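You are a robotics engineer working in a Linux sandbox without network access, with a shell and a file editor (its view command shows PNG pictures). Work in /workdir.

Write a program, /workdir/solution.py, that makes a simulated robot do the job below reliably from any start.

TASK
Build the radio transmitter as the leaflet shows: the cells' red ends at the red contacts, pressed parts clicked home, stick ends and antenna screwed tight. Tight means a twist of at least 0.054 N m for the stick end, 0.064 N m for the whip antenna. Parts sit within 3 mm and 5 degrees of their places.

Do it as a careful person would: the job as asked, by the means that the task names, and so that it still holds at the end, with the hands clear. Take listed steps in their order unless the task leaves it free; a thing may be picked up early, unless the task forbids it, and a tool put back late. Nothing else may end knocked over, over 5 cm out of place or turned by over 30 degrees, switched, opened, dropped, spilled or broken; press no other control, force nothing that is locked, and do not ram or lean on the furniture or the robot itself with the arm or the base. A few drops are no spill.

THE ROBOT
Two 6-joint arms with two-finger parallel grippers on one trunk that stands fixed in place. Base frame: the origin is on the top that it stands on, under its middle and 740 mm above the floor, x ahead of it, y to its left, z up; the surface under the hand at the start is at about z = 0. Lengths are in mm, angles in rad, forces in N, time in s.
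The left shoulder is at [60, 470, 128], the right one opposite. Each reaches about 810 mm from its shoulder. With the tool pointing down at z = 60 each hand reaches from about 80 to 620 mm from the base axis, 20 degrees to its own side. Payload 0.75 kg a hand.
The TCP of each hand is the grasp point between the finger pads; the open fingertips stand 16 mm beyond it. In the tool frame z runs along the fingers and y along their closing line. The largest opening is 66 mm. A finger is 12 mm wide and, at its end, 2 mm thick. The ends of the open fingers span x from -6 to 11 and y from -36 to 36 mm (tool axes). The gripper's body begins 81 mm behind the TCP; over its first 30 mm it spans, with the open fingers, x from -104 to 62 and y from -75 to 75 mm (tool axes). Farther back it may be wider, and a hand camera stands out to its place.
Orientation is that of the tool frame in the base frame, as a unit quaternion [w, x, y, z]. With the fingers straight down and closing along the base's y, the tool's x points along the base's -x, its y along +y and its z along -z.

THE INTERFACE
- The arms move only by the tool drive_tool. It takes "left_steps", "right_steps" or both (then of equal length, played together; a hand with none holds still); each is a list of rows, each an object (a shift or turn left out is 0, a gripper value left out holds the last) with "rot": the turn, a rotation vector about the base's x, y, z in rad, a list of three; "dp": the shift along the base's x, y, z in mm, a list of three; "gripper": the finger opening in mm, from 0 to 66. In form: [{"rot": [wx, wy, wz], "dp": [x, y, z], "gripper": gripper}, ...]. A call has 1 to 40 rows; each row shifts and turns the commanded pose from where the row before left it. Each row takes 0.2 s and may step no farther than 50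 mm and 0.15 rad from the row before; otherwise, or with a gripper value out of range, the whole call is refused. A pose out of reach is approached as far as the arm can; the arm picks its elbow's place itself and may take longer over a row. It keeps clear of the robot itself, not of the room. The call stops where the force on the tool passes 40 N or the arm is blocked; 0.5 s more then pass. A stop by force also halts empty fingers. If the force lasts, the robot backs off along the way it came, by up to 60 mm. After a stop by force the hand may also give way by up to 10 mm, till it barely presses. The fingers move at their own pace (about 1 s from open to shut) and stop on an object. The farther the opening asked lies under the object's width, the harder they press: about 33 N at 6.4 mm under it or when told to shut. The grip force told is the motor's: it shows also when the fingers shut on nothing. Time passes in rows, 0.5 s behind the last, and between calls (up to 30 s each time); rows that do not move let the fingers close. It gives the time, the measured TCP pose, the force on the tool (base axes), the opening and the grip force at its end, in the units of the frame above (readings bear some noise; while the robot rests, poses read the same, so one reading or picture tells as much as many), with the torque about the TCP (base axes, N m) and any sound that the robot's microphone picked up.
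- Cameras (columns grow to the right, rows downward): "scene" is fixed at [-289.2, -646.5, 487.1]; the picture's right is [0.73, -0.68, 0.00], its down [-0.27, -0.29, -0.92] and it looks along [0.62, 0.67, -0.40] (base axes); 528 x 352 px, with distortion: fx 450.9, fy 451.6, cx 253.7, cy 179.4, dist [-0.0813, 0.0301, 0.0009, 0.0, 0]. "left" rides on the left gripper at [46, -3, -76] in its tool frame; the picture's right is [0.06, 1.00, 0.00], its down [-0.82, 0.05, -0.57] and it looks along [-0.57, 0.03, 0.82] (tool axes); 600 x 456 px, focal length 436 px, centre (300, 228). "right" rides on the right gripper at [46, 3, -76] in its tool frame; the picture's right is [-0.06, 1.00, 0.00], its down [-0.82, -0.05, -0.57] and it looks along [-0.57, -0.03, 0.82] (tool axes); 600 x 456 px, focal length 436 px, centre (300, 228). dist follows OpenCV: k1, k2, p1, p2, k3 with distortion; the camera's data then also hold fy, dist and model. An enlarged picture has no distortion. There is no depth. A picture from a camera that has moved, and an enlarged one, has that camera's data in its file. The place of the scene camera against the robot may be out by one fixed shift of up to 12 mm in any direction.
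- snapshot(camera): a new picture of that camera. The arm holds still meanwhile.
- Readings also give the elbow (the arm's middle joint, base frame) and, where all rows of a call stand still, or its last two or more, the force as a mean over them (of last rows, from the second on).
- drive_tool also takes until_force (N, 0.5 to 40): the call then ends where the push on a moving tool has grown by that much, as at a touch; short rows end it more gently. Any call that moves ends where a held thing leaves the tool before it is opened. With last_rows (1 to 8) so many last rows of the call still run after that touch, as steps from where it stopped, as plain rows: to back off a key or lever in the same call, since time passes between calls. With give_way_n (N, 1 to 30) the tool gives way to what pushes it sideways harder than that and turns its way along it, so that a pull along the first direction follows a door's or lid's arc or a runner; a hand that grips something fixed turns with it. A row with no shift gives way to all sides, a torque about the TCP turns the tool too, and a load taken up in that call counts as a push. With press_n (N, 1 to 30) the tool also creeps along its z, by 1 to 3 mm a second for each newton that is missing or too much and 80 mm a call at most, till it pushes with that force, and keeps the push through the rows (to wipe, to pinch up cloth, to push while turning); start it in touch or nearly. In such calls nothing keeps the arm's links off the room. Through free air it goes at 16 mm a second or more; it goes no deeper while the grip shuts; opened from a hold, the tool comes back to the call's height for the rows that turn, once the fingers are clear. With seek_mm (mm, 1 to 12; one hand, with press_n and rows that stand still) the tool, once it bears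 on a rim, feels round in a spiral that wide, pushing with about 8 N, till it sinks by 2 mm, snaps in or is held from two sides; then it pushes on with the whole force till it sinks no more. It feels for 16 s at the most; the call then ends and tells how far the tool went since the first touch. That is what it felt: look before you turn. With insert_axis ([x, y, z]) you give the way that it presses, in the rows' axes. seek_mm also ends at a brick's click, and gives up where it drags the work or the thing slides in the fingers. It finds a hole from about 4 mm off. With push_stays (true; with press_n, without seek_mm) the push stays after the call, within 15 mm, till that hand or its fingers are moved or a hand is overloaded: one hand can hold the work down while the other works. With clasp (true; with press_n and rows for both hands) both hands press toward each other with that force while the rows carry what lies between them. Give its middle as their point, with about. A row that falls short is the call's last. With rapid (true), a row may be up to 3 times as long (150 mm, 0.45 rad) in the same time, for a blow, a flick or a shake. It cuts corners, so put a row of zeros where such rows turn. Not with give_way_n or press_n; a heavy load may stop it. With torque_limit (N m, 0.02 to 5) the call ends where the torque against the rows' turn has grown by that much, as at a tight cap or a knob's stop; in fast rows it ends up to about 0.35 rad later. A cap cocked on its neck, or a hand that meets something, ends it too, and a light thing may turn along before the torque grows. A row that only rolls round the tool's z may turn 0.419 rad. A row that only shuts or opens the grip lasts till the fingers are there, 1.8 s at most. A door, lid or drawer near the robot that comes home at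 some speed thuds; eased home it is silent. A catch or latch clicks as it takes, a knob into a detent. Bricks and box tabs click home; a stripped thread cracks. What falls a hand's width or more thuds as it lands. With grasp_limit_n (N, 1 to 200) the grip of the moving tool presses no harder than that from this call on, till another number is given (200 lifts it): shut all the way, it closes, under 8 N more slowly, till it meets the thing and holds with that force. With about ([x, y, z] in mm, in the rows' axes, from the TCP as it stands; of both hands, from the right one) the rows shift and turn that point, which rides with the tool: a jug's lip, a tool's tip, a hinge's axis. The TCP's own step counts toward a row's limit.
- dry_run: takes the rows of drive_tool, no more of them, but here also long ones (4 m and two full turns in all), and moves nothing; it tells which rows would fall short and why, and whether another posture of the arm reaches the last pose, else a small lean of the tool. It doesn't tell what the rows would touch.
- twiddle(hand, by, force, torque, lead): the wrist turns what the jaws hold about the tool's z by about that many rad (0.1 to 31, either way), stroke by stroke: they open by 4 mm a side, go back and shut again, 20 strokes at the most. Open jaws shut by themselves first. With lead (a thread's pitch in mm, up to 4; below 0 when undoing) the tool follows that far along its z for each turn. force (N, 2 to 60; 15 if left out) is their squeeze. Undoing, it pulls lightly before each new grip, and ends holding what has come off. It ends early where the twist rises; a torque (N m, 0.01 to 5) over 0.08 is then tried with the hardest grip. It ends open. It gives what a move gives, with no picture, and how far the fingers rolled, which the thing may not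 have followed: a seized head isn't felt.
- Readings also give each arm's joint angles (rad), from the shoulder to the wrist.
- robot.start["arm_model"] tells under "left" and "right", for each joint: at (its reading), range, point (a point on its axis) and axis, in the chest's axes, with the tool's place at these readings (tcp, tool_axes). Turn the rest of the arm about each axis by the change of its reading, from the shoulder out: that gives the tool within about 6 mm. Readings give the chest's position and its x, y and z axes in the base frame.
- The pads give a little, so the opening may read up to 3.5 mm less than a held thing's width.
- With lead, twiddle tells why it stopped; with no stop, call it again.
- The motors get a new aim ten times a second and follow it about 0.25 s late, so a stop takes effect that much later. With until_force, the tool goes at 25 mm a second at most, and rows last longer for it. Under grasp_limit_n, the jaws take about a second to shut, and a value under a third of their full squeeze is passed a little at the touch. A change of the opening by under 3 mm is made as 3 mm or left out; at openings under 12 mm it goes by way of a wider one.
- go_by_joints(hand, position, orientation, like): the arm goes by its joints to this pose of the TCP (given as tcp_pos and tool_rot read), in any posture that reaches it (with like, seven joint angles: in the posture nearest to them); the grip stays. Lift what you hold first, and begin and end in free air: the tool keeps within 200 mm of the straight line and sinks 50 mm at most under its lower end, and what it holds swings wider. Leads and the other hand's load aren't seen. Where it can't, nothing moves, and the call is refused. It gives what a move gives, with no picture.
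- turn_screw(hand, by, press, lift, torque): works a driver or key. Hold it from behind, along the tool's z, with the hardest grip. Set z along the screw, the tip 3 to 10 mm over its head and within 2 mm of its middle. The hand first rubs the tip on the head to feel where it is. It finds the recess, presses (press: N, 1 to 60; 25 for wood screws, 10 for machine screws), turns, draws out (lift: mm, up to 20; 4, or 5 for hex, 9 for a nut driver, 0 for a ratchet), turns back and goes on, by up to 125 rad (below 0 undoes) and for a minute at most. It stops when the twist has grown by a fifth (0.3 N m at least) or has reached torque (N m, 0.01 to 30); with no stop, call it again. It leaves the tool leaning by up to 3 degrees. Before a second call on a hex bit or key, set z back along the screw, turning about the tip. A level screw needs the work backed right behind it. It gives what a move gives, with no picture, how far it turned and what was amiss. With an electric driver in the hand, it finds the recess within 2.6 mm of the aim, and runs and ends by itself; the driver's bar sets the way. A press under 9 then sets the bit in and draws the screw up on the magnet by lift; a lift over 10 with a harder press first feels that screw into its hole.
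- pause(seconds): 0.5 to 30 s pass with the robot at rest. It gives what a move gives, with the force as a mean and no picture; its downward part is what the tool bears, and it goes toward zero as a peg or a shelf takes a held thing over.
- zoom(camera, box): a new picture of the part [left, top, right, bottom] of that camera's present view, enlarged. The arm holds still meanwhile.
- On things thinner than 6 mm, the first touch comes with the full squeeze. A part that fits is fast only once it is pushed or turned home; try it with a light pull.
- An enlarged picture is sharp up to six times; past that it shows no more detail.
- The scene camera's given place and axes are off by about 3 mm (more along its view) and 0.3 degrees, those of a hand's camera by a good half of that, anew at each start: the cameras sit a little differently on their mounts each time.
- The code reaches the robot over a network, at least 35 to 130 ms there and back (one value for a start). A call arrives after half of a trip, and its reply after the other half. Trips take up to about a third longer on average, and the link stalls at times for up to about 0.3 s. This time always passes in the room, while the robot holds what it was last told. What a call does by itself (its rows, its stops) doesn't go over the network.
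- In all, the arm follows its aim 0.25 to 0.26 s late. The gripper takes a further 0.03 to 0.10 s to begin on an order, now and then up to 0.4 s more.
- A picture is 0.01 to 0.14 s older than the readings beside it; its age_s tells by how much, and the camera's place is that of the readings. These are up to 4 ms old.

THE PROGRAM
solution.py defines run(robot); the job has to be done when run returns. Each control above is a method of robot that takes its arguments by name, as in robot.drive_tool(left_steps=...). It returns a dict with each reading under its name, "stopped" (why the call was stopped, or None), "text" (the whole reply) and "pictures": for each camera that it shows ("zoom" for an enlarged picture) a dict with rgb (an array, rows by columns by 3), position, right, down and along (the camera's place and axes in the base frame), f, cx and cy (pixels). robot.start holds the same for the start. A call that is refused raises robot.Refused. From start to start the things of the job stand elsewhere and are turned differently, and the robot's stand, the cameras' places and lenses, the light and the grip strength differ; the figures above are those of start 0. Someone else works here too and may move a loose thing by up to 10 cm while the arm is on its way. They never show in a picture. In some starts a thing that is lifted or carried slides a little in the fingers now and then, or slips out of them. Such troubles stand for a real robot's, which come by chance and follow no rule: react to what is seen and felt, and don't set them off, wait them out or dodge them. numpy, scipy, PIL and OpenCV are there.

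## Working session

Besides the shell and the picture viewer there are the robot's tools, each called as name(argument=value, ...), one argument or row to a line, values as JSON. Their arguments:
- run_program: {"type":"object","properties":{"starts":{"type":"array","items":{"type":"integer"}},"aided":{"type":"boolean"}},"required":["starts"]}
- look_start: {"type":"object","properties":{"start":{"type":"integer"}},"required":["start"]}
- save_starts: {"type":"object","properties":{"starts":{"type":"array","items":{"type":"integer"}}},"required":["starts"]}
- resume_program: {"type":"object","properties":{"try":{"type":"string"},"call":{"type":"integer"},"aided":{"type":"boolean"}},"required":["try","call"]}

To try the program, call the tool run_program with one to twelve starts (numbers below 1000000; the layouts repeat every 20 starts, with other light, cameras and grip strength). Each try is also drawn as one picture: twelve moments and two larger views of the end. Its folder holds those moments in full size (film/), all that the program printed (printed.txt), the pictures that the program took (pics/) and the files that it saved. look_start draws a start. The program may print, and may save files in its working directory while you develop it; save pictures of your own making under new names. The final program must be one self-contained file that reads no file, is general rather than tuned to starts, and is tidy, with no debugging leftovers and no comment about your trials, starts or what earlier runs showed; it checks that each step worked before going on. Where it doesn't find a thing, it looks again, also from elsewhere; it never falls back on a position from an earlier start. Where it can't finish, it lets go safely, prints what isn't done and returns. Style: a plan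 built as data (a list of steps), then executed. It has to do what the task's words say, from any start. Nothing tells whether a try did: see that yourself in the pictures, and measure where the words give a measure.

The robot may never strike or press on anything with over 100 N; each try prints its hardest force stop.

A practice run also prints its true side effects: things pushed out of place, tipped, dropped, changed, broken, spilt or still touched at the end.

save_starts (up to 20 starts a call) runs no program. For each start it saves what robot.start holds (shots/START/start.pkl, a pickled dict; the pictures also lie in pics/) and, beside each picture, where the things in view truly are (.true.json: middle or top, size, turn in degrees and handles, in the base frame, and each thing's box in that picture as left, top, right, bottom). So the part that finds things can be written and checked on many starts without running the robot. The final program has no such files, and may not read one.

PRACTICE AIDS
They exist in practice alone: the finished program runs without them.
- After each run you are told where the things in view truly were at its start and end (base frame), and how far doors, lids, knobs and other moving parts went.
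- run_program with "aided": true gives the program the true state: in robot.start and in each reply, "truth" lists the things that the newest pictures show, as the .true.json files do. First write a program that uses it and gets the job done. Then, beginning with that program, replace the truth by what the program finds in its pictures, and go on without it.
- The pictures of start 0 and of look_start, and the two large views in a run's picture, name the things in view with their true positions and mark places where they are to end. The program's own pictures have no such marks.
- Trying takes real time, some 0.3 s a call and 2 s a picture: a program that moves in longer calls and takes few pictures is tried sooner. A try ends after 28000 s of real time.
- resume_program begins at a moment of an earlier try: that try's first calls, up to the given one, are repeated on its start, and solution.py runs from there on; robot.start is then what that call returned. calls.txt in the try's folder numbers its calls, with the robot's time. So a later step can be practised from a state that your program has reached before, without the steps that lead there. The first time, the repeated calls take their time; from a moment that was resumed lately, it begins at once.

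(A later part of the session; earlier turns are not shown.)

```bash
cd /workdir/runs/073_start184; ls; grep -n -E "draw|SAID|travel short|inspect|held up|short" log.txt | head -80; cat printed.txt | head -20
```

```text
c008.png
c009.png
c010.png
c011.png
c012.png
c013.png
c014.png
c015.png
c016.png
c017.png
c018.png
c019.png
c020.png
c021.png
c022.png
c023.png
c024.png
c025.png
c026.png
c027.png
c028.png
c036.png
c037.png
c038.png
c039.png
c040.png
c041.png
c042.png
c043.png
c044.png
c045.png
c046.png
c047.png
c048.png
c049.png
c050.png
c052.png
c061.png
c063.png
calls.txt
film
film.png
log.txt
o001_inspect.jpg
o002_inspect.jpg
o003_inspect.jpg
o004_inspect.jpg
o005_inspect.jpg
o006_inspect.jpg
o007_inspect.jpg
o008_inspect.jpg
o009_inspect.jpg
o010_inspect.jpg
o011_inspect.jpg
o012_inspect.jpg
o013_inspect.jpg
o014_inspect.jpg
o015_inspect.jpg
o016_inspect.jpg
o017_inspect.jpg
o018_inspect.jpg
o019_inspect.jpg
o020_inspect.jpg
o021_inspect.jpg
o022_inspect.jpg
o023_inspect.jpg
o024_inspect.jpg
o025_inspect.jpg
o026_inspect.jpg
o027_inspect.jpg
o028_inspect.jpg
o029_inspect.jpg
o030_inspect.jpg
o031_inspect.jpg
o032_inspect.jpg
o033_inspect.jpg
o034_inspect.jpg
o035_inspect.jpg
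o036_inspect.jpg
o037_hover.jpg
o038_inspect.jpg
o039_hover.jpg
o040_hand.jpg
o041_case.jpg
o042_hand.jpg
o043_case.jpg
o044_case.jpg
o045_set.jpg
o046_inspect.jpg
o047_inspect.jpg
o048_hover.jpg
o049_inspect.jpg
o050_hover.jpg
o051_hand.jpg
o052_case.jpg
o053_hand.jpg
o054_case.jpg
o055_hand.jpg
o056_case.jpg
o057_hand.jpg
o058_case.jpg
o059_case.jpg
o060_set.jpg
pics
printed.txt
rows.txt
solution.py
state_13.pkl
state_14.pkl
state_15.pkl
4:TROUBLE first cell the right hand was held up on its way 
8:inspect cell 9 [ 174.2  -447.73    3.  ] [0.96 0.14 0.96 0.91 0.1  0.9 ] 0.96 106 [ 171.25 -449.13   -1.65] [  0.03   0.03 -90.3 ]
14:   SAID right stopped in row 3 (right hand): the force on the tool changed by as much as was asked; the commanded pose now lies on the row's line, as far along as t
15:draw 0.05 [-0.61  0.   -0.8 ] [ 0.72 -0.76  3.01 -0.46  0.05  0.17] [3.7 0.9 2.9]
16:   drawn [ 7.57 -0.87  0.59 -0.46  0.52  0.12] [-3.6 -0.2  6.5]
17:inspect cell 9 [ 171.25 -449.14    0.  ] [0.97 0.08 0.97 0.89 0.05 0.92] 0.97 140 [ 174.74 -449.67   -1.41] [  0.08   0.08 -90.28]
23:   SAID right stopped in row 2 (right hand): the force on the tool changed by as much as was asked; the commanded pose now lies on the row's line, as far along as t
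24:draw 0.06 [-0.61  0.   -0.8 ] [-1.58 -0.55  3.97 -0.09 -0.06 -0.48] [-0.3 -0.9  3.9]
25:   drawn [ 7.47 -0.65  0.85 -0.16  0.2  -0.6 ] [-1.5  0.9  6.8]
26:inspect cell 9 [ 174.74 -449.69    0.  ] [0.99 0.1  0.99 0.93 0.08 0.93] 0.99 142 [ 170.88 -449.58   -1.51] [  0.08   0.08 -89.71]
32:   SAID right stopped in row 4 (right hand): the force on the tool changed by as much as was asked; the commanded pose now lies on the row's line, as far along as t
33:draw 0.04 [-0.61 -0.   -0.8 ] [ 0.32 -1.09  2.96 -0.04 -0.15 -0.11] [-0.1 -0.4  4.9]
34:   drawn [ 7.48 -1.08  0.59 -0.06  0.34 -0.04] [-2.2  0.6  6.8]
35:inspect cell 9 [ 170.88 -449.59    0.  ] [ 0.98  0.    0.36  0.91 -0.    0.31] 0.98 141 [ 176.31 -449.58   -1.  ] [  0.07   0.07 -89.69]
41:   SAID right stopped in row 2 (right hand): the force on the tool changed by as much as was asked; the commanded pose now lies on the row's line, as far along as t
42:draw 0.07 [-0.61 -0.   -0.8 ] [ 0.17 -0.82  3.27 -0.2  -0.15 -0.04] [-1.1  1.1  2.5]
43:   drawn [ 8.46 -0.48  0.44 -0.24  0.21 -0.11] [-1.4 -0.1  8.5]
44:inspect cell 9 [ 176.31 -449.59    0.  ] [0.98 0.02 0.98 0.92 0.01 0.92] 0.98 141 [ 177.25 -449.64   -1.36] [  0.07   0.07 -89.66]
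50:   SAID right stopped in row 4 (right hand): the force on the tool changed by as much as was asked; the commanded pose now lies on the row's line, as far along as t
51:draw 0.03 [-0.43 -0.   -0.9 ] [ 1.18 -0.55  1.85 -0.47  0.11 -0.33] [1.4 0.  1.8]
52:   drawn [11.78 -0.23 -0.49 -0.53  0.13 -0.22] [-2.1 -0.9  8. ]
53:inspect cell 9 [ 177.25 -449.65    0.  ] [0.99 0.06 0.99 0.92 0.03 0.92] 0.99 143 [ 182.18 -448.82   -0.76] [  0.07   0.08 -89.65]
59:   SAID right stopped in row 2 (right hand): the force on the tool changed by as much as was asked; the commanded pose now lies on the row's line, as far along as t
60:draw 0.06 [-0.43 -0.   -0.9 ] [-0.42 -0.64  2.79 -0.05  0.28 -0.56] [-0.6  0.   5. ]
61:   drawn [10.41 -0.67  0.47 -0.08  0.32 -0.67] [-0.9  0.3 10.8]
62:inspect cell 9 [ 182.18 -448.84    0.  ] [0.98 0.06 0.4  0.91 0.05 0.31] 0.98 141 [ 191.28 -449.42   -1.15] [  0.05   0.05 -89.51]
68:   SAID right stopped in row 6 (right hand): the force on the tool changed by as much as was asked; the commanded pose now lies on the row's line, as far along as t
69:draw 0.05 [-0.25 -0.   -0.97] [-0.87 -0.21 -0.32 -0.32  0.55 -0.38] [ 0.  -1.5  0.7]
70:   drawn [ 7.63  0.4  -2.77 -0.38  1.06 -0.35] [-5.   0.1  0.8]
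71:inspect cell 9 [ 191.28 -449.43    0.  ] [1.   0.1  0.43 0.92 0.09 0.36] 1.0 142 [ 185.86 -448.89   -0.86] [  0.09   0.09 -89.57]
77:   SAID right stopped in row 4 (right hand): the force on the tool changed by as much as was asked; the commanded pose now lies on the row's line, as far along as t
78:draw 0.07 [-0.43 -0.   -0.9 ] [ 0.2  -0.46  1.88 -0.26  0.21 -0.52] [ 0.8  1.4 -0.8]
79:   drawn [ 8.77 -0.23 -0.11 -0.3   0.42 -0.45] [-4.5 -0.9  5.3]
80:inspect cell 9 [ 185.86 -448.9     0.  ] [0.99 0.06 0.97 0.92 0.03 0.91] 0.99 143 [ 192.08 -448.95   -0.85] [  0.08   0.08 -89.48]
86:   SAID right stopped in row 4 (right hand): the force on the tool changed by as much as was asked; the commanded pose now lies on the row's line, as far along as t
87:draw 0.05 [-0.25 -0.   -0.97] [ 1.1   0.18  1.75 -0.43 -0.05 -0.39] [0.9 0.6 5.4]
88:   drawn [ 9.77 -0.24  0.8  -0.39  0.42 -0.52] [-5.2  0.   0.9]
89:inspect cell 9 [ 192.08 -448.97    0.  ] [1.   0.1  1.   0.93 0.06 0.92] 1.0 144 [ 196.45 -448.69   -0.87] [  0.07   0.07 -89.45]
95:   SAID right stopped in row 3 (right hand): the force on the tool changed by as much as was asked; the commanded pose now lies on the row's line, as far along as t
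96:draw 0.08 [-0.25 -0.   -0.97] [-1.01 -0.47  2.04 -0.15  0.09 -0.58] [-1.4  0.1  0.8]
97:   drawn [ 8.88 -0.38  0.51 -0.32  0.29 -0.43] [-3.7 -0.3  5.5]
98:inspect cell 9 [ 196.45 -448.71    0.  ] [0.92 0.07 0.42 0.89 0.04 0.37] 0.92 132 [ 189.82 -448.88   -1.22] [  0.04   0.04 -89.35]
104:   SAID right stopped in row 3 (right hand): the force on the tool changed by as much as was asked; the commanded pose now lies on the row's line, as far along as t
105:draw 0.04 [-0.25 -0.   -0.97] [ 0.88 -0.5   1.57  0.06 -0.01 -0.27] [ 3.1  0.3 -1.5]
106:   drawn [10.52 -0.33  0.47 -0.14  0.41 -0.22] [-3.  -0.6  7.3]
107:inspect cell 9 [ 189.82 -448.89    0.  ] [0.99 0.08 0.99 0.93 0.05 0.94] 0.99 141 [ 188.84 -448.68   -1.01] [  0.07   0.07 -89.3 ]
113:   SAID right stopped in row 4 (right hand): the force on the tool changed by as much as was asked; the commanded pose now lies on the row's line, as far along as t
114:draw 0.04 [-0.25 -0.   -0.97] [-1.24  0.5   2.17 -0.36  0.24 -0.12] [-0.7 -2.5  0. ]
115:   drawn [ 8.34  1.03  1.01 -0.48  0.35 -0.12] [-4.1 -1.4  8.7]
116:inspect cell 9 [ 188.84 -448.7     0.  ] [ 0.99  0.01  0.42  0.93 -0.    0.38] 0.99 139 [ 183.21 -448.3    -0.64] [  0.08   0.08 -89.23]
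122:   SAID right stopped in row 4 (right hand): the force on the tool changed by as much as was asked; the commanded pose now lies on the row's line, as far along as t
123:draw 0.06 [-0.43 -0.01 -0.9 ] [ 2.23  0.3   1.41 -0.7  -0.2  -0.08] [1.5 0.  1.9]
124:   drawn [10.64  0.6  -0.65 -0.77  0.18 -0.12] [-4.6 -0.8  3.1]
125:inspect cell 9 [ 183.21 -448.31    0.  ] [ 0.98  0.    0.3   0.93 -0.    0.39] 0.98 142 [ 190.6  -448.     -1.03] [  0.07   0.07 -89.26]
131:   SAID right stopped in row 4 (right hand): the force on the tool changed by as much as was asked; the commanded pose now lies on the row's line, as far along as t
132:draw 0.05 [-0.25 -0.   -0.97] [-1.15 -0.78  2.7   0.03  0.44 -0.43] [-0.9 -0.3 -1.5]
133:   drawn [ 9.01 -0.91  1.26  0.09  0.44 -0.46] [-2.6  1.3  6.8]
134:inspect cell 9 [ 190.6  -448.02    0.  ] [ 0.98  0.    0.43  0.92 -0.    0.35] 0.98 138 [ 181.62 -448.54   -0.43] [  0.08   0.08 -89.2 ]
140:   SAID right stopped in row 7 (right hand): the force on the tool changed by as much as was asked; the commanded pose now lies on the row's line, as far along as t
141:draw 0.05 [-0.43 -0.01 -0.9 ] [-0.92  1.   -2.03 -0.55  0.4  -0.29] [ 1.6  0.8 -0.5]
142:   drawn [ 6.78  1.56 -4.66 -0.66  0.88 -0.26] [-3.7  0.   1.4]
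143:inspect cell 9 [ 181.62 -448.55    0.  ] [ 0.99  0.    0.42  0.93 -0.    0.36] 0.99 140 [ 176.55 -448.48   -0.84] [  0.07   0.07 -89.19]
149:   SAID right stopped in row 4 (right hand): the force on the tool changed by as much as was asked; the commanded pose now lies on the row's line, as far along as t
150:draw 0.03 [-0.43 -0.01 -0.9 ] [ 1.03 -0.31  1.52 -0.29  0.31 -0.22] [ 1.7  0.2 -1.6]
151:   drawn [ 8.89  0.   -0.53 -0.35  0.8  -0.04] [-4.6  0.   6.5]
152:inspect cell 9 [ 176.55 -448.49    0.  ] [0.98 0.06 0.48 0.91 0.04 0.92] 0.98 142 [ 182.21 -448.51   -1.34] [  0.07   0.07 -89.13]
158:   SAID right stopped in row 3 (right hand): the force on the tool changed by as much as was asked; the commanded pose now lies on the row's line, as far along as t
159:draw 0.06 [-0.43 -0.01 -0.9 ] [ 0.1  -0.14  2.9  -0.24 -0.47 -0.09] [1.9 0.  3. ]
160:   drawn [ 8.91  0.17  1.34 -0.24 -0.17 -0.07] [-4.   0.9  5.9]
161:inspect cell 9 [ 182.21 -448.53    0.  ] [ 0.99  0.    0.99  0.93 -0.    0.93] 0.99 144 [ 185.79 -448.47   -0.9 ] [  0.06   0.06 -89.15]
167:   SAID right stopped in row 4 (right hand): the force on the tool changed by as much as was asked; the commanded pose now lies on the row's line, as far along as t
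168:draw 0.07 [-0.43 -0.01 -0.9 ] [ 0.38  0.36  2.29 -0.29  0.1  -0.52] [ 1.5 -1.2  0.2]
169:   drawn [11.12  0.81 -0.37 -0.4   0.34 -0.56] [-1.  -1.1 13.6]
170:inspect cell 9 [ 185.79 -448.48    0.  ] [0.98 0.08 0.98 0.9  0.07 0.93] 0.98 139 [ 188.87 -448.14   -0.96] [  0.07   0.07 -89.  ]
176:   SAID right stopped in row 3 (right hand): the force on the tool changed by as much as was asked; the commanded pose now lies on the row's line, as far along as t
177:draw 0.04 [-0.25 -0.   -0.97] [-0.4  -0.4   2.11 -0.02 -0.15 -0.07] [1.9 0.2 0.1]
178:   drawn [10.74 -0.36  0.65  0.05 -0.09 -0.15] [-2.7  1.9  6.7]
179:inspect cell 9 [ 188.87 -448.16    0.  ] [0.99 0.1  0.43 0.92 0.04 0.36] 0.99 139 [ 184.14 -448.64   -0.62] [  0.07   0.07 -88.92]
185:   SAID right stopped in row 3 (right hand): the force on the tool changed by as much as was asked; the commanded pose now lies on the row's line, as far along as t
186:draw 0.06 [-0.43 -0.01 -0.9 ] [-1.79 -1.06  3.09 -0.23  0.22 -0.27] [0.3 1.5 3.8]
first cell: the right hand was held up on its way
first cell: the right hand was held up on its way
the transmitter is built
```

```bash
cd /workdir/dev; wc -l *.py; grep -n "def " work.py job.py arm.py
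```

```text
   290 arm.py
    54 ba0.py
    39 base.py
   124 bench.py
    20 cellsheet.py
    55 dbg.py
    46 devtools.py
    21 drops.py
    17 dry2.py
    33 e1.py
    15 e10.py
    15 e11.py
    80 e2.py
    15 e3.py
    17 e4.py
    33 e5.py
    15 e6.py
    28 e7.py
    15 e8.py
    35 e9.py
     4 ed.py
    11 endsheet.py
    29 final.py
   209 find.py
   178 fit.py
    16 flip_test.py
   180 geom.py
     4 hack2.py
   329 job.py
    21 k1.py
    35 k2.py
    29 k3.py
    34 k4.py
    11 k5.py
    22 k6.py
     8 k7.py
    52 kin.py
    19 kin0.py
    37 m_case.py
    11 m_case2.py
    19 m_finger.py
    14 m_finger2.py
    56 m_parts.py
   168 parts.py
     7 plot.py
    19 r1.py
    24 r2.py
     2 resume.py
    10 seats.py
    73 shapes.py
     7 sheet.py
     6 t2.py
    24 t3.py
     5 t4.py
    11 t5.py
    19 t_case.py
    10 t_cr.py
    29 t_hole.py
    25 t_ly.py
     9 t_ly2.py
    19 t_ly3.py
    26 t_mod.py
    13 t_parts.py
    26 t_scr.py
    19 t_stick.py
    17 t_stick2.py
    18 t_stick3.py
    16 t_stick4.py
    18 t_stick5.py
    27 tight.py
    16 tight2.py
    12 ut.py
   557 work.py
  3527 total
work.py:6:def room(tool, width, points, slack=2.0):
work.py:17:def within(points, centre, radius):
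work.py:22:    def __init__(self, robot):
work.py:27:    def forget(self):
work.py:33:    def survey(self, arm):
work.py:40:    def obstacles(self, but=None):
work.py:45:    def clutter(self, view, part):
work.py:70:    def inspect(self, arm, kinds, guess, level=0.0, at_case=False):
work.py:83:        def best():
work.py:86:        def try_fit(kind, at, handicap, tilt):
work.py:121:    def refit(self, view, part):
work.py:134:    def side_look(self, arm, part):
work.py:147:    def candidates(self, views, kinds, level, taken, count):
work.py:164:    def lookalikes(self, kind):
work.py:170:    def places_to_look(self, arm, kinds):
work.py:186:    def locate(self, arm, kinds):
work.py:195:    def grasps(self, arm, part):
work.py:207:    def fitting(self, arm, kind, seat, grasp, width):
work.py:221:    def choose(self, arm, part, seat):
work.py:231:    def pick(self, arm, part, grasp, width):
work.py:266:    def check_free(self, arm):
work.py:277:    def draw(self, arm, part, way):
work.py:297:    def into_reach(self, arm, part, kinds):
work.py:310:    def set_down(self, arm, place, floor=None):
work.py:321:    def bare_spot(self, arm, part, grasp, width, rest, suits=lambda place: 0.0):
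work.py:340:    def put_aside(self, arm):
work.py:348:    def restage(self, arm, part, grasp, width, place, kinds):
work.py:354:    def find_again(self, arm, part, kinds):
work.py:361:    def measure(self, arm):
work.py:368:        def fit(guess, doubt, hold):
work.py:387:    def sight(self, arm, blinds=()):
work.py:402:    def aim(self, arm, seat):
work.py:410:    def present(self, arm, seat):
work.py:433:        def heights():
work.py:443:    def hole_end(self, arm, part):
work.py:466:    def lay_down(self, arm, part, upright):
work.py:476:    def stand_up(self, arm, part, upright):
work.py:496:    def hemmed_in(self, part):
work.py:502:    def ease(self, places, seats):
work.py:514:    def reach(self, places, seats):
work.py:521:    def best_place(self, seats, keep_off=None):
work.py:538:    def move_case(self, place):
job.py:12:    def __init__(self, robot):
job.py:16:    def hand(self, side):
job.py:19:    def learn(self, side):
job.py:26:    def free_seats(self):
job.py:31:    def settle_case(self, margin):
job.py:44:    def fetch(self, arm, kind, seat):
job.py:71:    def insert(self, arm, force):
job.py:85:    def click_in(self, kind, seat, force):
job.py:99:    def push_home(self, arm, kind, seat):
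job.py:118:    def lay_in(self, kind, seat):
job.py:126:    def screw_on(self, kind, seat, torque):
job.py:143:    def release(self, arm, wider, lift):
job.py:147:    def regrip(self, arm, part):
job.py:153:        def grasp():
job.py:173:    def stroke(self, arm, part, torque):
job.py:198:    def give_up_part(self, arm, why):
job.py:204:    def sits(self, arm, ways, shift, tilt):
job.py:228:    def finish(self, arm, shift=3, tilt=5):
job.py:239:    def rise(self, arm):
job.py:245:    def regroup(self, thorough):
job.py:263:    def withdraw(self):
job.py:276:    def __init__(self, name, action, **details):
job.py:301:def carry_out(builder, step, refusal):
job.py:315:def run(robot):
job.py:321:    def mark(): note("=====", todo[0].name if todo else "clear", "real", round(time.time() - t0), "cpu", round(time.process_time() - c0), "sim", robot.t, "MB", resource.getrusage(0).ru_maxrss // 1000); dump_state(builder, len(PLAN) - len(todo), n=len(PLAN) - len(todo))  # dev
arm.py:19:def camera_of(data):
arm.py:24:def overreach(tool):
arm.py:33:    def __init__(self, robot, side):
arm.py:45:    def take(self, reply):
arm.py:57:    def tool(self):
arm.py:61:    def eye(self):
arm.py:64:    def margin(self, tool):
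arm.py:72:    def drive(self, rows, **options):
arm.py:80:    def move(self, goal, pace=45.0, opening=None):
arm.py:84:        def along(start, end, shares):
arm.py:115:    def shift(self, step, turn=(0, 0, 0), pace=20.0, opening=None, **options):
arm.py:124:    def load(self):
arm.py:128:    def lowest(self, tool):
arm.py:133:    def travel(self, goal, floor=None, opening=None):
arm.py:147:    def descend(self, goal, heights, opening=None):
arm.py:160:    def comfort(self, tool, lift=0.0):
arm.py:168:    def gaze(self, point, distance, azimuths=np.arange(12) * math.pi / 6, leans=(0.6, 0.45), spare=(0,)):
arm.py:182:    def give(self):
arm.py:187:    def press(self, level, entered, most):
arm.py:211:    def clicked(self):
arm.py:214:    def lean(self, force):
arm.py:220:    def twist(self, angle, lead, limit):
arm.py:232:    def grip(self, opening, squeeze=200):
arm.py:235:    def let_go(self, opening, lift=35.0):
arm.py:239:    def picture(self, points=None):
arm.py:254:    def blinds(self):
arm.py:260:    def calibrate(self):
```

```bash
cd /workdir/dev; cat work.py
```

```text
from bench import *

# ---------------------------------------------------------------- handling parts


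def room(tool, width, points, slack=2.0):
    """How far each finger can open beyond a width before it meets one of the points, or passes within slack of it."""
    x, y, z = apply(inv(tool), points).T
    back = 16 - z
    if np.any((back > 88) & (x > -112) & (x < 70) & (np.abs(y) < 83)):
        return np.full(2, -10.0)
    near = (back > -1.5) & (np.abs(x - 3) < 5 + slack + 0.25 * back)
    gap = np.abs(y) - width / 2 - 1.9 - 0.28 * np.maximum(back, 0)
    return np.array([gap[near & (side * y > width / 2 - 1)].min(initial=16.0) for side in (1, -1)])


def within(points, centre, radius):
    return points[np.linalg.norm(points[:, :2] - centre[:2], axis=1) < radius]


class Worker(Bench):
    def __init__(self, robot):
        super().__init__(robot)
        self.mounted, self.tall = {}, {}  # the seats that each kind has taken; points on the tall parts that wait
        self.forget()

    def forget(self):
        """Clears what has been learnt the hard way about the part at work."""
        self.vain = np.zeros((0, 3))  # where it was looked for in vain
        self.bumps = []  # where the fingers met something beside it
        self.missed = []  # how the hand stood when it missed its seat

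    def survey(self, arm):
        super().survey(arm)
        for kind in (RED, BLUE, ANTENNA):
            if kind.side == arm.side and kind not in self.mounted:
                for _, at in spots(arm.views, kind.solids, kind.rest, kind.period, 1):
                    self.tall[kind] = apply(raised(at, 3), kind.points[::4])

    def obstacles(self, but=None):
        """Points on the case and on the tall parts that wait in the tray."""
        return np.vstack([apply(self.case, self.points[self.points[:, 2] > 25][::3])]
                         + [points for kind, points in self.tall.items() if not but or kind.name != but.name])

    def clutter(self, view, part):
        """Points on whatever the picture shows close round a part, taken to be as high as a tray's rim.

        The part's own shadow is left out: it lies near it, gets lighter outward and doesn't run on in a straight line.
        """
        eye, grid = view.eye[:3, 3], ground_grid(part.place[:3, 3], part.kind.radius + 22, 0.7, 15.0)
        creases, clear = view.colours(grid, view.picture.creases())
        own = np.zeros(grid.shape[:2], np.uint8)
        for solid in part.solids:
            rays = apply(part.place, solid.points) - eye
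            corners = (eye + rays * (15 - eye[2]) / rays[:, 2:] - grid[0, 0])[:, :2] / 0.7
            cv2.fillConvexPoly(own, cv2.convexHull(np.int32(corners.round())), 1)
        apart = 0.7 * cv2.distanceTransform(1 - own, cv2.DIST_L2, 5)
        light = np.log(view.colours(grid)[0].mean(-1) + 12)
        darkens = sum(a * b for a, b in zip(np.gradient(light), np.gradient(apart))) < -0.02
        marked = clear & (creases > 0.5) & (apart > 2.2)
        sure = np.uint8(marked & (darkens | (apart > 8.5)))
        lines = cv2.HoughLinesP(np.uint8(marked), 1, math.pi / 180, 30, minLineLength=45, maxLineGap=12)
        for x0, y0, x1, y1 in [] if lines is None else lines.reshape(-1, 4):
            if max(apart[y0, x0], apart[y1, x1]) > 13:
                cv2.line(sure, (x0, y0), (x1, y1), 1)
        points = grid[marked & (0.7 * cv2.distanceTransform(1 - sure, cv2.DIST_L2, 5) < 3)]
        if LOG: im = np.uint8(view.colours(grid)[0]); im[marked] //= 2; im[marked & (0.7 * cv2.distanceTransform(1 - sure, cv2.DIST_L2, 5) < 3)] = 255, 0, 255; cv2.imwrite("c%03d.png" % len(VIEWS), im[::-1, :, ::-1])  # dev
        return np.vstack([points + Z, points - 4 * Z])

    def inspect(self, arm, kinds, guess, level=0.0, at_case=False):
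        """Takes a close look from above at a place where a part may be, lying in one of these ways on that level."""
        centre = apply(guess, kinds[0].corners.mean(0))
        goal = arm.gaze(centre, 175 + kinds[0].radius * 0.6, leans=(0.6, 0.45, 0.75, 0.9), spare=(0, 50, 100))
        if goal is None:
            return None
        arm.travel(goal, opening=66)
        view = View(arm, kinds[0].box(guess, 18))
        if not at_case:
            view.blinds.append((CASE_BOX, inv(view.eye) @ self.case))
        starts = [(kind, at) for kind in kinds for _, at in kind.spots([view], 2, level)] + [(kinds[0], guess)]
        fits = []

        def best():
            return max(fits, key=lambda f: f[0], default=(0, None, None))

        def try_fit(kind, at, handicap, tilt):
            found = kind.fit(view, at, 3 + tilt / 5, spread((6, 6, 3 + tilt / 3), (tilt, tilt, 10)))
            if found.place[2, 3] > level - 9:
                fits.append(((found.share - handicap) * min(found.count / 40, 1), kind, found))

        for stage, (handicap, tilt, shifts) in enumerate([
                (0, 0.5, [flat(0, 0)]), (0.06, 5, [flat(0, 0)]),
                (0, 0.5, [flat(0, 0, 0, yaw) for yaw in (-0.6, -0.3, 0.3, 0.6) if kinds[0].period]),
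                (0.12, 15, [flat(0, 0, height) for height in (0, 9, -9, 18)[:4 if at_case else 2]])]):
            if stage > 1 and best()[0] > 0.7:
                break
            for (kind, at), shift in product(starts, shifts):
                try_fit(kind, at @ shift, handicap, tilt)
        for _ in range(2):
            score, kind, found = best()
            if 0.25 < score < 0.6 and kind.radius > 15:
                for at in kind.jogs(found.place):
                    try_fit(kind, at, 0.08, 12)
        note("inspect", kinds[0].name, kinds[0].axle, guess[:3, 3], np.array([f[0] for f in fits])[:12], *[x for s, k, f in [max(fits, key=lambda f: f[0])] for x in (s, f.count, f.place[:3, 3], rotvec(f.place[:3, :3]) * 57.3)] if fits else [])  # dev
        fits and save_overlay(view, max(fits, key=lambda f: f[0])[1].solids, max(fits, key=lambda f: f[0])[2], "inspect")  # dev
        bests = [max((f for f in fits if f[1] is kind), key=lambda f: f[0], default=(0, kind, None)) for kind in kinds]
        for score, kind, found in sorted(bests, key=lambda f: (f[1] is STICK, -f[0])):
            if score < 0.3 or not view.painted(kind.solids, found.place):
                continue
            part = Part(kind, found.place, found.hold)
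            if kind in UPTURNED and holed(view, raised(found.place, kind.height), BORES[kind.name]):
                part = Part(UPTURNED[kind], found.place, found.hold)
            elif score < kind.proof - 0.1 * at_case:
                continue
            beside = apply(self.case, self.points) if at_case else self.clutter(view, part)
            part.around = np.vstack([beside, within(self.obstacles(kind), centre, 220), *self.bumps])
            if kind is not STICK or self.side_look(arm, part):
                return part
        return None

    def refit(self, view, part):
        """Fits a part, which has been seen from above, in a view from the side. On the case it may stand aslant."""
        found = part.kind.fit(view, part.place, 2.5, loosen(part.hold, 0.7, 0.3))
        if found.share < 0.7:
            other = part.kind.fit(view, part.place, 5, loosen(part.hold, 2, 0.3))
            found = other if other.share > found.share + 0.1 else found
        if found.share < 0.5 and self.on_case(part.place[:3, 3]):
            top = part.kind.height * Z
            for tilt in X, Y, -X, -Y:
                aslant = part.place @ pose(top, rot(0.2 * tilt)) @ pose(-top)
                found = max(found, part.kind.fit(view, aslant, 3, spread((1.5, 1.5, 3), 10)), key=lambda f: f.share)
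        return found

    def side_look(self, arm, part):
        """Whether what looks like an upright stick end from above is one from the side, too."""
        goal = arm.gaze(apply(part.place, 10 * Z), 215, leans=(0, 0.15), spare=(0, 40))
        if goal is None or len(within(self.lookalikes(STICK), part.place[:3, 3], 10)):
            return False
        arm.travel(goal)
        view = View(arm, part.kind.box(part.place, 10))
        found = self.refit(view, part)
        part.place, part.hold = found.place, found.hold
        note("side", found.share, fluted(view, found.place), found.place[:3, 3], rotvec(found.place[:3, :3]) * 57.3)  # dev
        save_overlay(view, part.solids, found, "side")  # dev
        return found.share > 0.35 and found.share + fluted(view, found.place) > 0.85

    def candidates(self, views, kinds, level, taken, count):
        """Where the views show a part that lies in one of these ways: (its way, its place), the likeliest first.

        Places count for less where it has been looked for in vain, and where the leaflet's drawings are.
        """
        found = []
        for kind in kinds:
            free = []
            for score, at in kind.spots(views, 30, level):
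                doubts = len(within(self.vain, at[:3, 3], 12)) + (at[0, 3] > 440 and abs(at[1, 3]) < 330)
                if not len(within(taken, at[:3, 3], 8)):
                    free.append((score * 0.65 ** doubts / kind.likeness, kind, at))
            free.sort(key=lambda c: -c[0])
            found += [c for c in free[:count] if c[0] > 0.7 * free[0][0]]
        note("candidates", level, [(round(s, 2), k.axle, at[:2, 3].round()) for s, k, at in found])  # dev
        return [(kind, at) for _, kind, at in sorted(found, key=lambda c: -c[0])]

    def lookalikes(self, kind):
        """Places on the case where what looks like such a part is to be left alone: mounted parts, the button."""
        seats = self.mounted.get(KNOB if kind is ANTENNA else kind, [])
        places = [seat[:3, 3] for seat in seats] + [BUTTON] * (PLATE in self.mounted)
        return apply(self.case, np.reshape(places, (-1, 3)))

    def places_to_look(self, arm, kinds):
        """Places where a part may be: (its way of lying, its place, the level under it, whether that is at the case).

        It looks about anew when they run out.
        """
        for attempt in range(3):
            if attempt or kinds[0].name in arm.lost and self.on_case(arm.lost[kinds[0].name], 50):
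                level, view = 33.0 if PLATE in self.mounted else 12.0, self.find_case(arm)[0]
                for kind, at in self.candidates([view], kinds, level, self.lookalikes(kinds[0]), 3):
                    if self.on_case(at[:3, 3], 25):
                        yield kind, at, level * self.on_case(at[:3, 3]), True
            if attempt or arm.stale:
                self.survey(arm)
            for kind, at in self.candidates(arm.views, kinds, 0.0, arm.gone, 2 + attempt):
                yield kind, at, 0.0, False

    def locate(self, arm, kinds):
        """Finds a part that lies in one of these ways."""
        for kind, at, level, at_case in self.places_to_look(arm, kinds):
            part = self.inspect(arm, [kind] + [other for other in kinds if other is not kind], at, level, at_case)
            if part and not len(within(self.lookalikes(kinds[0]), part.place[:3, 3], 10)):
                return part
            self.vain = np.vstack([self.vain, at[:3, 3]])
        raise Trouble("the %s is not to be seen" % kinds[0].name)

    def grasps(self, arm, part):
        """The ways to take a part where it lies: (score, grasp, width), the best first."""
        options = []
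        for grasp, width in part.kind.grasps():
            take = part.place @ grasp
            gap = min(room(take, width, part.around).min(), 70 - width)
            score = arm.comfort(take, 35) + 0.02 * min(gap, 8) + 0.1 * min(gap - 3, 0) \
                - 0.2 * abs(grasp[2, 0]) - abs(take[2, 1]) \
                - 0.004 * norm(apply(grasp, (3 - part.kind.beyond, 0, 16))[:2])
            options.append((score, grasp, width))
        return sorted(options, key=lambda o: -o[0])

    def fitting(self, arm, kind, seat, grasp, width):
        """How well a grasp serves at the seat, and the turn of the seat with which it serves best."""
        points, options = within(self.points, seat[:3, 3], 130), []
        probes = [(15, y, 40) for y in (-70, -50, -30, 30, 50, 70)]
        for turn in kind.turns():
            at = seat @ turn @ grasp
            put, gap = self.case @ at, room(at, width, points).min()
            in_sight = (np.abs(apply(at, probes)[:, :2]) < (92, 70)).all(1).mean()
            misses = sum(at[:3, 0] @ way > 0.8 for way in self.missed)
            score = arm.comfort(put, kind.entry + 30) - 0.32 + 0.12 * in_sight - 0.15 * (at[:3, 0] @ kind.facing < 0) \
                + 0.015 * min(gap, 5) - (gap < 2) - 0.1 * misses
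            options.append((score, seat @ turn))
        return max(options, key=lambda o: o[0])

    def choose(self, arm, part, seat):
        """The best grasp for taking a part straight to its seat: (score, grasp, width, the seat's turn that suits)."""
        options = []
        for ease, grasp, width in self.grasps(arm, part)[:120 // len(part.kind.turns()) + 30]:
            score, turned_seat = self.fitting(arm, part.kind, seat, grasp, width)
            options.append((ease + score, grasp, width, turned_seat))
        best = max(options, key=lambda o: o[0])  # dev
        note("choose", best[0], best[2], best[1][:3, 3], best[1][:3, 0], best[3][:3, 0], "pick alone", self.grasps(arm, part)[0][0])  # dev
        return max(options, key=lambda o: o[0])

    def pick(self, arm, part, grasp, width):
        kind = part.kind
        gaps = np.clip(room(part.place @ grasp, width, part.around) / 2 + 0.4, 1.2, min(7, (66 - width) / 2))
        opening, aside = width + gaps.sum(), pose(Y * (gaps[0] - gaps[1]) / 2)
        arm.travel(raised(part.place @ grasp @ aside, 32), opening=max(opening, min(66, width + 14)))
        view = View(arm, kind.box(part.place, 6))
        found = self.refit(view, part)
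        note("hover", gaps, found.share, found.count, offset(part.place, found.place) * DEG, found.place[:3, 3], rotvec(found.place[:3, :3]) * 57.3)  # dev
        save_overlay(view, part.solids, found, "hover")  # dev
        if found.share < 0.4:
            self.vain = np.vstack([self.vain, part.place[:3, 3]])
            raise Trouble("the %s has moved" % kind.name)
        part.place = found.place
        take, heights = part.place @ grasp @ aside, (22, 13, 7, 3, 0) if gaps.min() < 4 else (15, 5, 0)
        down = arm.descend(take, heights, opening if arm.width > opening + 1.5 else None)
        tips = apply(arm.tool, [(3, side * (opening / 2 + 1), 16) for side in (1, -1)])
        part.in_hand = inv(arm.tool) @ part.place
        part.in_hand[1, 3] -= apply(part.in_hand, grasp[:3, 3])[1]
        if down:
            arm.grip(0)
            note("gripped", arm.width, width, arm.force)  # dev
        if not down or not -4.5 < arm.width - width < max(0.8, 0.04 * width):
            self.bumps.append(np.vstack([tips + height * Z for height in (0, 4)]))
            arm.let_go(opening, 30)
            if kind.axle and abs(gaps[0] - gaps[1]) > 1 and abs(grasp[1, 1]) > 0.9:
                self.draw(arm, part, arm.tool[:3, 1] * np.sign(gaps[0] - gaps[1]))
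< truncated lines 257-297 >
..._reach(self, arm, part, kinds):
        """Draws a part that no grasp reaches, as at the arm's own foot, to where one does."""
        for _ in range(20):
            take = part.place @ self.grasps(arm, part)[0][1]
            ways = [flat(0, 0, 0, heading(part.place[:3, 0]) + turn)[:3, 0]
                    for turn in (ACROSS if part.kind.axle else ROUND)]
            better, way = max(((arm.margin(pose(20 * way) @ take), way) for way in ways), key=lambda w: w[0])
            if arm.margin(take) > min(0.0, better - 0.03):
                break
            self.draw(arm, part, way)
            part = self.find_again(arm, part, [part.kind] + [kind for kind in kinds if kind is not part.kind])
        return part

    def set_down(self, arm, place, floor=None):
        """Carries the held part to a bare place, lowers it till it touches and lets go."""
        part = arm.held
        goal = place @ inv(part.in_hand)
        arm.travel(raised(goal, 22), floor)
        arm.descend(goal, (14, 9))
        arm.shift(-14 * Z, pace=1.5, until_force=4)
        note("set down", offset(goal, arm.tool) * DEG, arm.force, arm.reply["stopped"])  # dev
        part.place = arm.tool @ part.in_hand
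        arm.let_go(part.width + 12)

    def bare_spot(self, arm, part, grasp, width, rest, suits=lambda place: 0.0):
        """A place on the bare table near a part, where it can lie as `rest`, in the direction that suits best."""
        kind, space = part.kind, self.open_space()
        from_case = np.linalg.norm(np.maximum(np.abs(apply(inv(self.case), TABLE)[..., :2]) - (94, 66), 0), axis=-1)
        distance = np.linalg.norm(TABLE[..., :2] - part.place[:2, 3], axis=-1)
        reach = np.linalg.norm(TABLE[..., :2] - SHOULDER[arm.side][:2], axis=-1)
        space = np.minimum(space, from_case - 20)
        worth = np.minimum(space, kind.radius + 28) - 0.04 * distance - 0.06 * np.abs(reach - 330)
        worth[(TABLE[..., 0] < 130) | (TABLE[..., 0] > 400)] = -np.inf
        points, best = self.obstacles(kind), (-np.inf,)
        for k in np.argsort(-worth[::6, ::6], axis=None)[:16]:
            for yaw in ROUND:
                place = flat(*TABLE[::6, ::6].reshape(-1, 3)[k, :2], 0, yaw) @ rest
                score = 0.01 * worth[::6, ::6].flat[k] + arm.comfort(place @ grasp, 40) + suits(place) \
                    - (room(place @ grasp, width, points).min() < 8)
                best = max(best, (score, place), key=lambda b: b[0])
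        note("spot", best[0], best[1][:3, 3])  # dev
        return best[1]

    def put_aside(self, arm):
        """Sets what the hand holds down: a small part on the bare table, a big one where it came from."""
        part = arm.held
        place = part.place
        if part.kind.radius < 60:
            place = self.bare_spot(arm, part, inv(part.in_hand), part.width, part.kind.rest)
        self.set_down(arm, place)

    def restage(self, arm, part, grasp, width, place, kinds):
        """Moves a part to a place from where it can be taken better, and finds it there again."""
        self.pick(arm, part, grasp, width)
        self.set_down(arm, place)
        return self.find_again(arm, part, kinds)

    def find_again(self, arm, part, kinds):
        middle = part.place[:3, 3] + part.place[:3, 2] * part.kind.axle
        part = self.inspect(arm, kinds, flat(*middle[:2], 0, heading(part.place[:3, 0])))
        if part is None:
            raise Trouble("the %s is not where it was put" % kinds[0].name)
        return part

    def measure(self, arm):
        """Sees how the held part sits between the fingers."""
        part, arm.held = arm.held, None
        guess = arm.tool @ part.in_hand
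        view = View(arm, part.kind.box(guess, 4))
        arm.held = part

        def fit(guess, doubt, hold):
            return view.fit(part.solids, guess, doubt, in_axes(hold, arm.tool), 5)

        found = max((fit(guess, doubt, spread((2, 1, 1.2), (2, 3, 2))) for doubt in (1, 2.5)), key=lambda f: f.share)
        wanted = found.share + 0.12
        for drop, turn in product((0, 4, 9, 14), (0, -0.15, 0.15, -0.35, 0.35)):
            if found.share > 0.62 or drop > part.kind.height - 5:
                break
            slid = arm.tool @ pose((3, 0, 14 + drop), rot(Y * turn)) @ pose((-3, 0, -14)) @ part.in_hand
            other = fit(fit(slid, 4, spread((3, 1, 3), (2, 6, 2))).place, 2, spread((3, 1, 3), (2, 6, 2)))
            if other.share > wanted:
                found, wanted = other, other.share
        note("in hand", found.share, found.count, offset(part.in_hand, inv(arm.tool) @ found.place) * DEG, (inv(arm.tool) @ found.place)[:3, 3], arm.width)  # dev
        save_overlay(view, part.solids, found, "hand")  # dev
        if found.share < 0.45:
            part.seat = None
            raise Trouble("the %s can't be made out between the fingers" % part.kind.name)
        part.in_hand = inv(arm.tool) @ found.place

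    def sight(self, arm, blinds=()):
        """Puts the case's place right by a picture from where the hand is."""
        view, fits = View(arm), []
        for doubt in 2, 5, 10:
            hold = spread((doubt, doubt, 0.7), (0.25, 0.25, doubt / 3))
            fits.append(view.fit(self.solids, self.case, doubt, hold, 5, blinds))
            if fits[-1].share > 0.65:
                break
        found = max(fits, key=lambda f: f.share - 0.04 * min(norm(offset(self.case, f.place)[:3]), 4))
        note("sight", np.array([f.share for f in fits]), found.count, offset(self.case, found.place) * DEG)  # dev
        save_overlay(view, self.solids, found, "case")  # dev
        if found.share < 0.33 + 7 / max(found.count, 1):
            raise Trouble("the case is not where it was")
        self.case = found.place

    def aim(self, arm, seat):
        """The tool's pose that puts the held part on its seat."""
        part = arm.held
        place, now = self.case @ seat, arm.tool @ part.in_hand
        if not part.kind.period:
            place = pose(place[:3, 3], swing(now[:3, 2], place[:3, 2]) @ now[:3, :3])
        return place @ inv(part.in_hand)

    def present(self, arm, seat):
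        """Carries the held part to its seat and lowers it till it just enters."""
        part, entry = arm.held, arm.held.kind.entry
        for _ in range(3):
            arm.travel(raised(self.case @ seat @ inv(part.in_hand), entry + 28))
            self.measure(arm)
            self.sight(arm)
            goal = self.aim(arm, seat)
            gap = room(raised(inv(self.case) @ goal, 2.5), part.width, within(self.points, seat[:3, 3], 130), 0).min()
            if goal[2, 2] > -0.88 or gap < -1 or apply(part.in_hand, part.pinched)[2] > 22:
                part.seat = None
                raise Trouble("the %s has slid too far in the fingers" % part.kind.name)
            if norm(offset(arm.tool, goal)[3:]) > 0.03:
                arm.move(raised(goal, entry + 31))
            arm.descend(goal, entry + np.array([20, 12, 6]))
            self.measure(arm)
            self.sight(arm)
            goal = self.aim(arm, seat)
            miss = offset(arm.tool, goal)
            note("   aim", miss * DEG)  # dev
            if norm(miss[:2]) < 4 and norm(miss[3:]) < 0.045:
                break

        def heights():
            for height in 3.5, 2.6, 1.8, 1.2, 0.7:
                yield entry + height
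                if height < 3 and norm(offset(arm.tool, goal)[:2]) < 0.5:
                    break
            yield from (entry - 0.5, entry - 2.5)

        arm.descend(goal, heights())
        return goal

    def hole_end(self, arm, part):
        """Looks at a lying round part from both ends, for its height and to turn its frame's x toward the hole."""
        kind, rays, votes = part.kind, [(apply(part.place, part.kind.axle * Z), Z)], 0
        for turn, way in zip(kind.turns(), (1, -1)):
            place = part.place @ turn
            goal = arm.gaze(place[:3, 3], 225, heading(place[:3, 0]) + np.array([0, -0.3, 0.3]), (0, 0.1), (0, 40))
            if goal is not None:
                arm.travel(goal)
                view = View(arm, kind.box(place, 10))
                found = kind.fit(view, place, 2, part.hold)
                save_overlay(view, part.solids, found, "end")  # dev
                hole = holed(view, place @ pose((kind.foot, 0, kind.axle), rot(Y * math.pi / 2)), BORES[kind.name])
                votes += way * (2 if hole else -1)
                if found.share > 0.4:
                    middle = apply(found.place, kind.axle * Z)
                    rays.append((middle, unit(view.eye[:3, 3] - middle)))
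        if len(rays) > 1:
            across = [np.eye(3) - np.outer(way, way) for _, way in rays]
            middle = np.linalg.solve(sum(across), sum(a @ point for a, (point, _) in zip(across, rays)))
            part.place[:3, 3] = *middle[:2], max(middle[2] - kind.axle, 0)
        note("ends", votes, len(rays), part.place[:3, 3], heading(part.place[:3, 0]) * 57.3)  # dev
        part.place = part.place @ kind.turns()[votes < 0]

    def lay_down(self, arm, part, upright):
        """Tips a round part that stands on its head over onto its side."""
        point, width, _ = part.kind.grips[0]
        grasp = pinch(point, grip_turn(0, -0.55))
        part.place = max((part.place @ turn for turn in part.kind.turns()),
                         key=lambda at: arm.comfort(at @ grasp, 35)
                         + 0.1 * min(room(at @ grasp, width, part.around).min(), 4))
        place = self.bare_spot(arm, part, grasp, width, pose(Z * width / 2 * math.sin(1.15), rot(-Y * 1.15)))
        return self.restage(arm, part, grasp, width, place, [LYING[upright], upright])

    def stand_up(self, arm, part, upright):
        """Sets a lying part on its foot, or first where the hand has the room and the view for that."""
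        kind, width = part.kind, part.kind.grips[0][1]
        if len(kind.turns()) > 1:
            self.hole_end(arm, part)
        grasp = pinch((0, 0, kind.axle - 1.8 - 1.5 * (upright is ANTENNA)), grip_turn(0, 0.58))
        gap, points = room(part.place @ grasp, width, part.around).min(), self.obstacles(upright)
        ease = arm.comfort(part.place @ grasp, 35)
        note("lean grasp", gap, ease)  # dev
        if gap < 4 or ease < 0.03 or len(within(self.vain, part.place[:3, 3], 4)):
            _, plain, plain_width = self.grasps(arm, part)[0]
            place = self.bare_spot(arm, part, plain, plain_width, np.eye(4),
                                   lambda at: arm.comfort(at @ grasp) - (room(at @ grasp, width, points).min() < 8))
            return self.restage(arm, part, plain, plain_width, place, [kind, upright])
        tip = math.pi / 2 if upright is ANTENNA else 1.4
        rest = pose(Z * (kind.foot * math.sin(tip) + kind.axle * math.cos(tip)), rot(Y * tip)) @ pose(-kind.axle * Z)
        place = self.bare_spot(arm, part, grasp, width, rest,
                               lambda at: arm.comfort(pose(at[:3, 3] + 30 * Z, grip_turn(math.pi))))
        return self.restage(arm, part, grasp, width, place, [upright, kind])

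    def hemmed_in(self, part):
        """Whether a part lies so close beside the case that the fingers have no room."""
        gap = max(room(part.place @ grasp, width, part.around).min() for grasp, width in part.kind.grasps())
        beside = self.on_case(apply(part.place, part.corners), 20).any() and not self.on_case(part.place[:3, 3])
        return beside and gap < 2.5

    def ease(self, places, seats):
        """For each seat and each place of the case (x, y, yaw), how far inside its arm's reach the seat lies, in mm."""
        x, y, yaw = np.transpose(places)
        margins = []
        for arm, kind, seat in seats:
            at = x + 1j * y + complex(*seat[:2, 3]) * np.exp(1j * yaw) - complex(*SHOULDER[arm.side][:2])
            swing_left = (LIMITS[1, 0] - np.abs(np.angle(at) - arm.bias[0])) * np.abs(at)
            roll = np.abs(wrap(heading(-kind.facing) + yaw - np.angle(at))) * kind.facing.any()
            roll_left = 150 * (LIMITS[1, 5] - abs(arm.bias[5]) - roll)
            margins.append(np.min([564 - np.abs(at), swing_left, roll_left, 350 - at.real], axis=0))
        return np.array(margins)

    def reach(self, places, seats):
        """What places are worth: the next seat counts most, then the worst one, but little beyond a fair margin."""
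        ease = self.ease(places, seats)
        worst = ease.min(0)
        return np.minimum(worst, 12 + 0.25 * np.minimum(worst, 30)) + 3 * np.minimum(ease[0] - 10, 0) \
            + 0.4 * np.minimum(ease, 60).mean(0)

    def best_place(self, seats, keep_off=None):
        """The case's place (x, y, yaw) with the seats within reach and room round it, most of all at keep_off."""
        for arm in self.arms:
            if arm.stale and not arm.held:
                self.survey(arm)
        places = np.array(list(product(range(180, 335, 5), range(-110, 110, 5), np.radians(range(0, 360, 10)))))
        open_space, space = self.open_space(), 30.0
        if keep_off is not None:
            open_space = np.minimum(open_space, np.linalg.norm(TABLE[..., :2] - keep_off[:2], axis=-1) - 36)
        origin, turn = places[:, 0] + 1j * places[:, 1] - complex(*TABLE[0, 0, :2]), np.exp(1j * places[:, 2])
        for x, y in product(np.linspace(-94, 94, 25), np.linspace(-66, 66, 19)):
            under = np.round((origin + complex(x, y) * turn) / 3)
            space = np.minimum(space, open_space[under.imag.astype(int), np.maximum(under.real.astype(int), 0)])
        best = (self.reach(places, seats) + 0.5 * space - 200 * (space < 4)).argmax()
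        note("case goal", places[best] * (1, 1, 57.3), self.ease(places[best], seats).min(), space[best])  # dev
        return places[best]

    def move_case(self, place):
        """Lifts the case to a place (x, y, yaw), and has the free hands study it there."""
        goal = flat(*place[:2], self.case[2, 3], place[2])
        kind = Kind("case", self.solids, None, 2 * math.pi, BOSS_GRIPS if PLATE in self.mounted else WALL_GRIPS, 0)
        options = [(min(arm.comfort(at @ grasp, 40) for at in (self.case, goal)) - 0.2 * abs(grasp[2, 0])
                    - 0.002 * abs(grasp[0, 3]) - 0.2 * bool(arm.held), arm, grasp, width)
                   for arm in self.arms for grasp, width in kind.grasps()]
        _, arm, grasp, width = max(options, key=lambda o: o[0])
        note("case grasp", _, arm.side, grasp[:3, 3], grasp[:3, 0])  # dev
        if self.use(arm).held:
            self.put_aside(arm)
        part = Part(kind, self.case, spread(1.5, 0.5))
        self.pick(arm, part, grasp, width)
        self.set_down(arm, goal, 32)
        self.case = part.place
        self.study_case(arm, [(1.1, 0.1), (-1.1, 0.1)])
        if not self.other(arm).held:
            before = self.case
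            self.study_case(self.other(arm), [(1.1, 0.1), (-1.1, 0.1)])
            self.align(self.other(arm), before)
```

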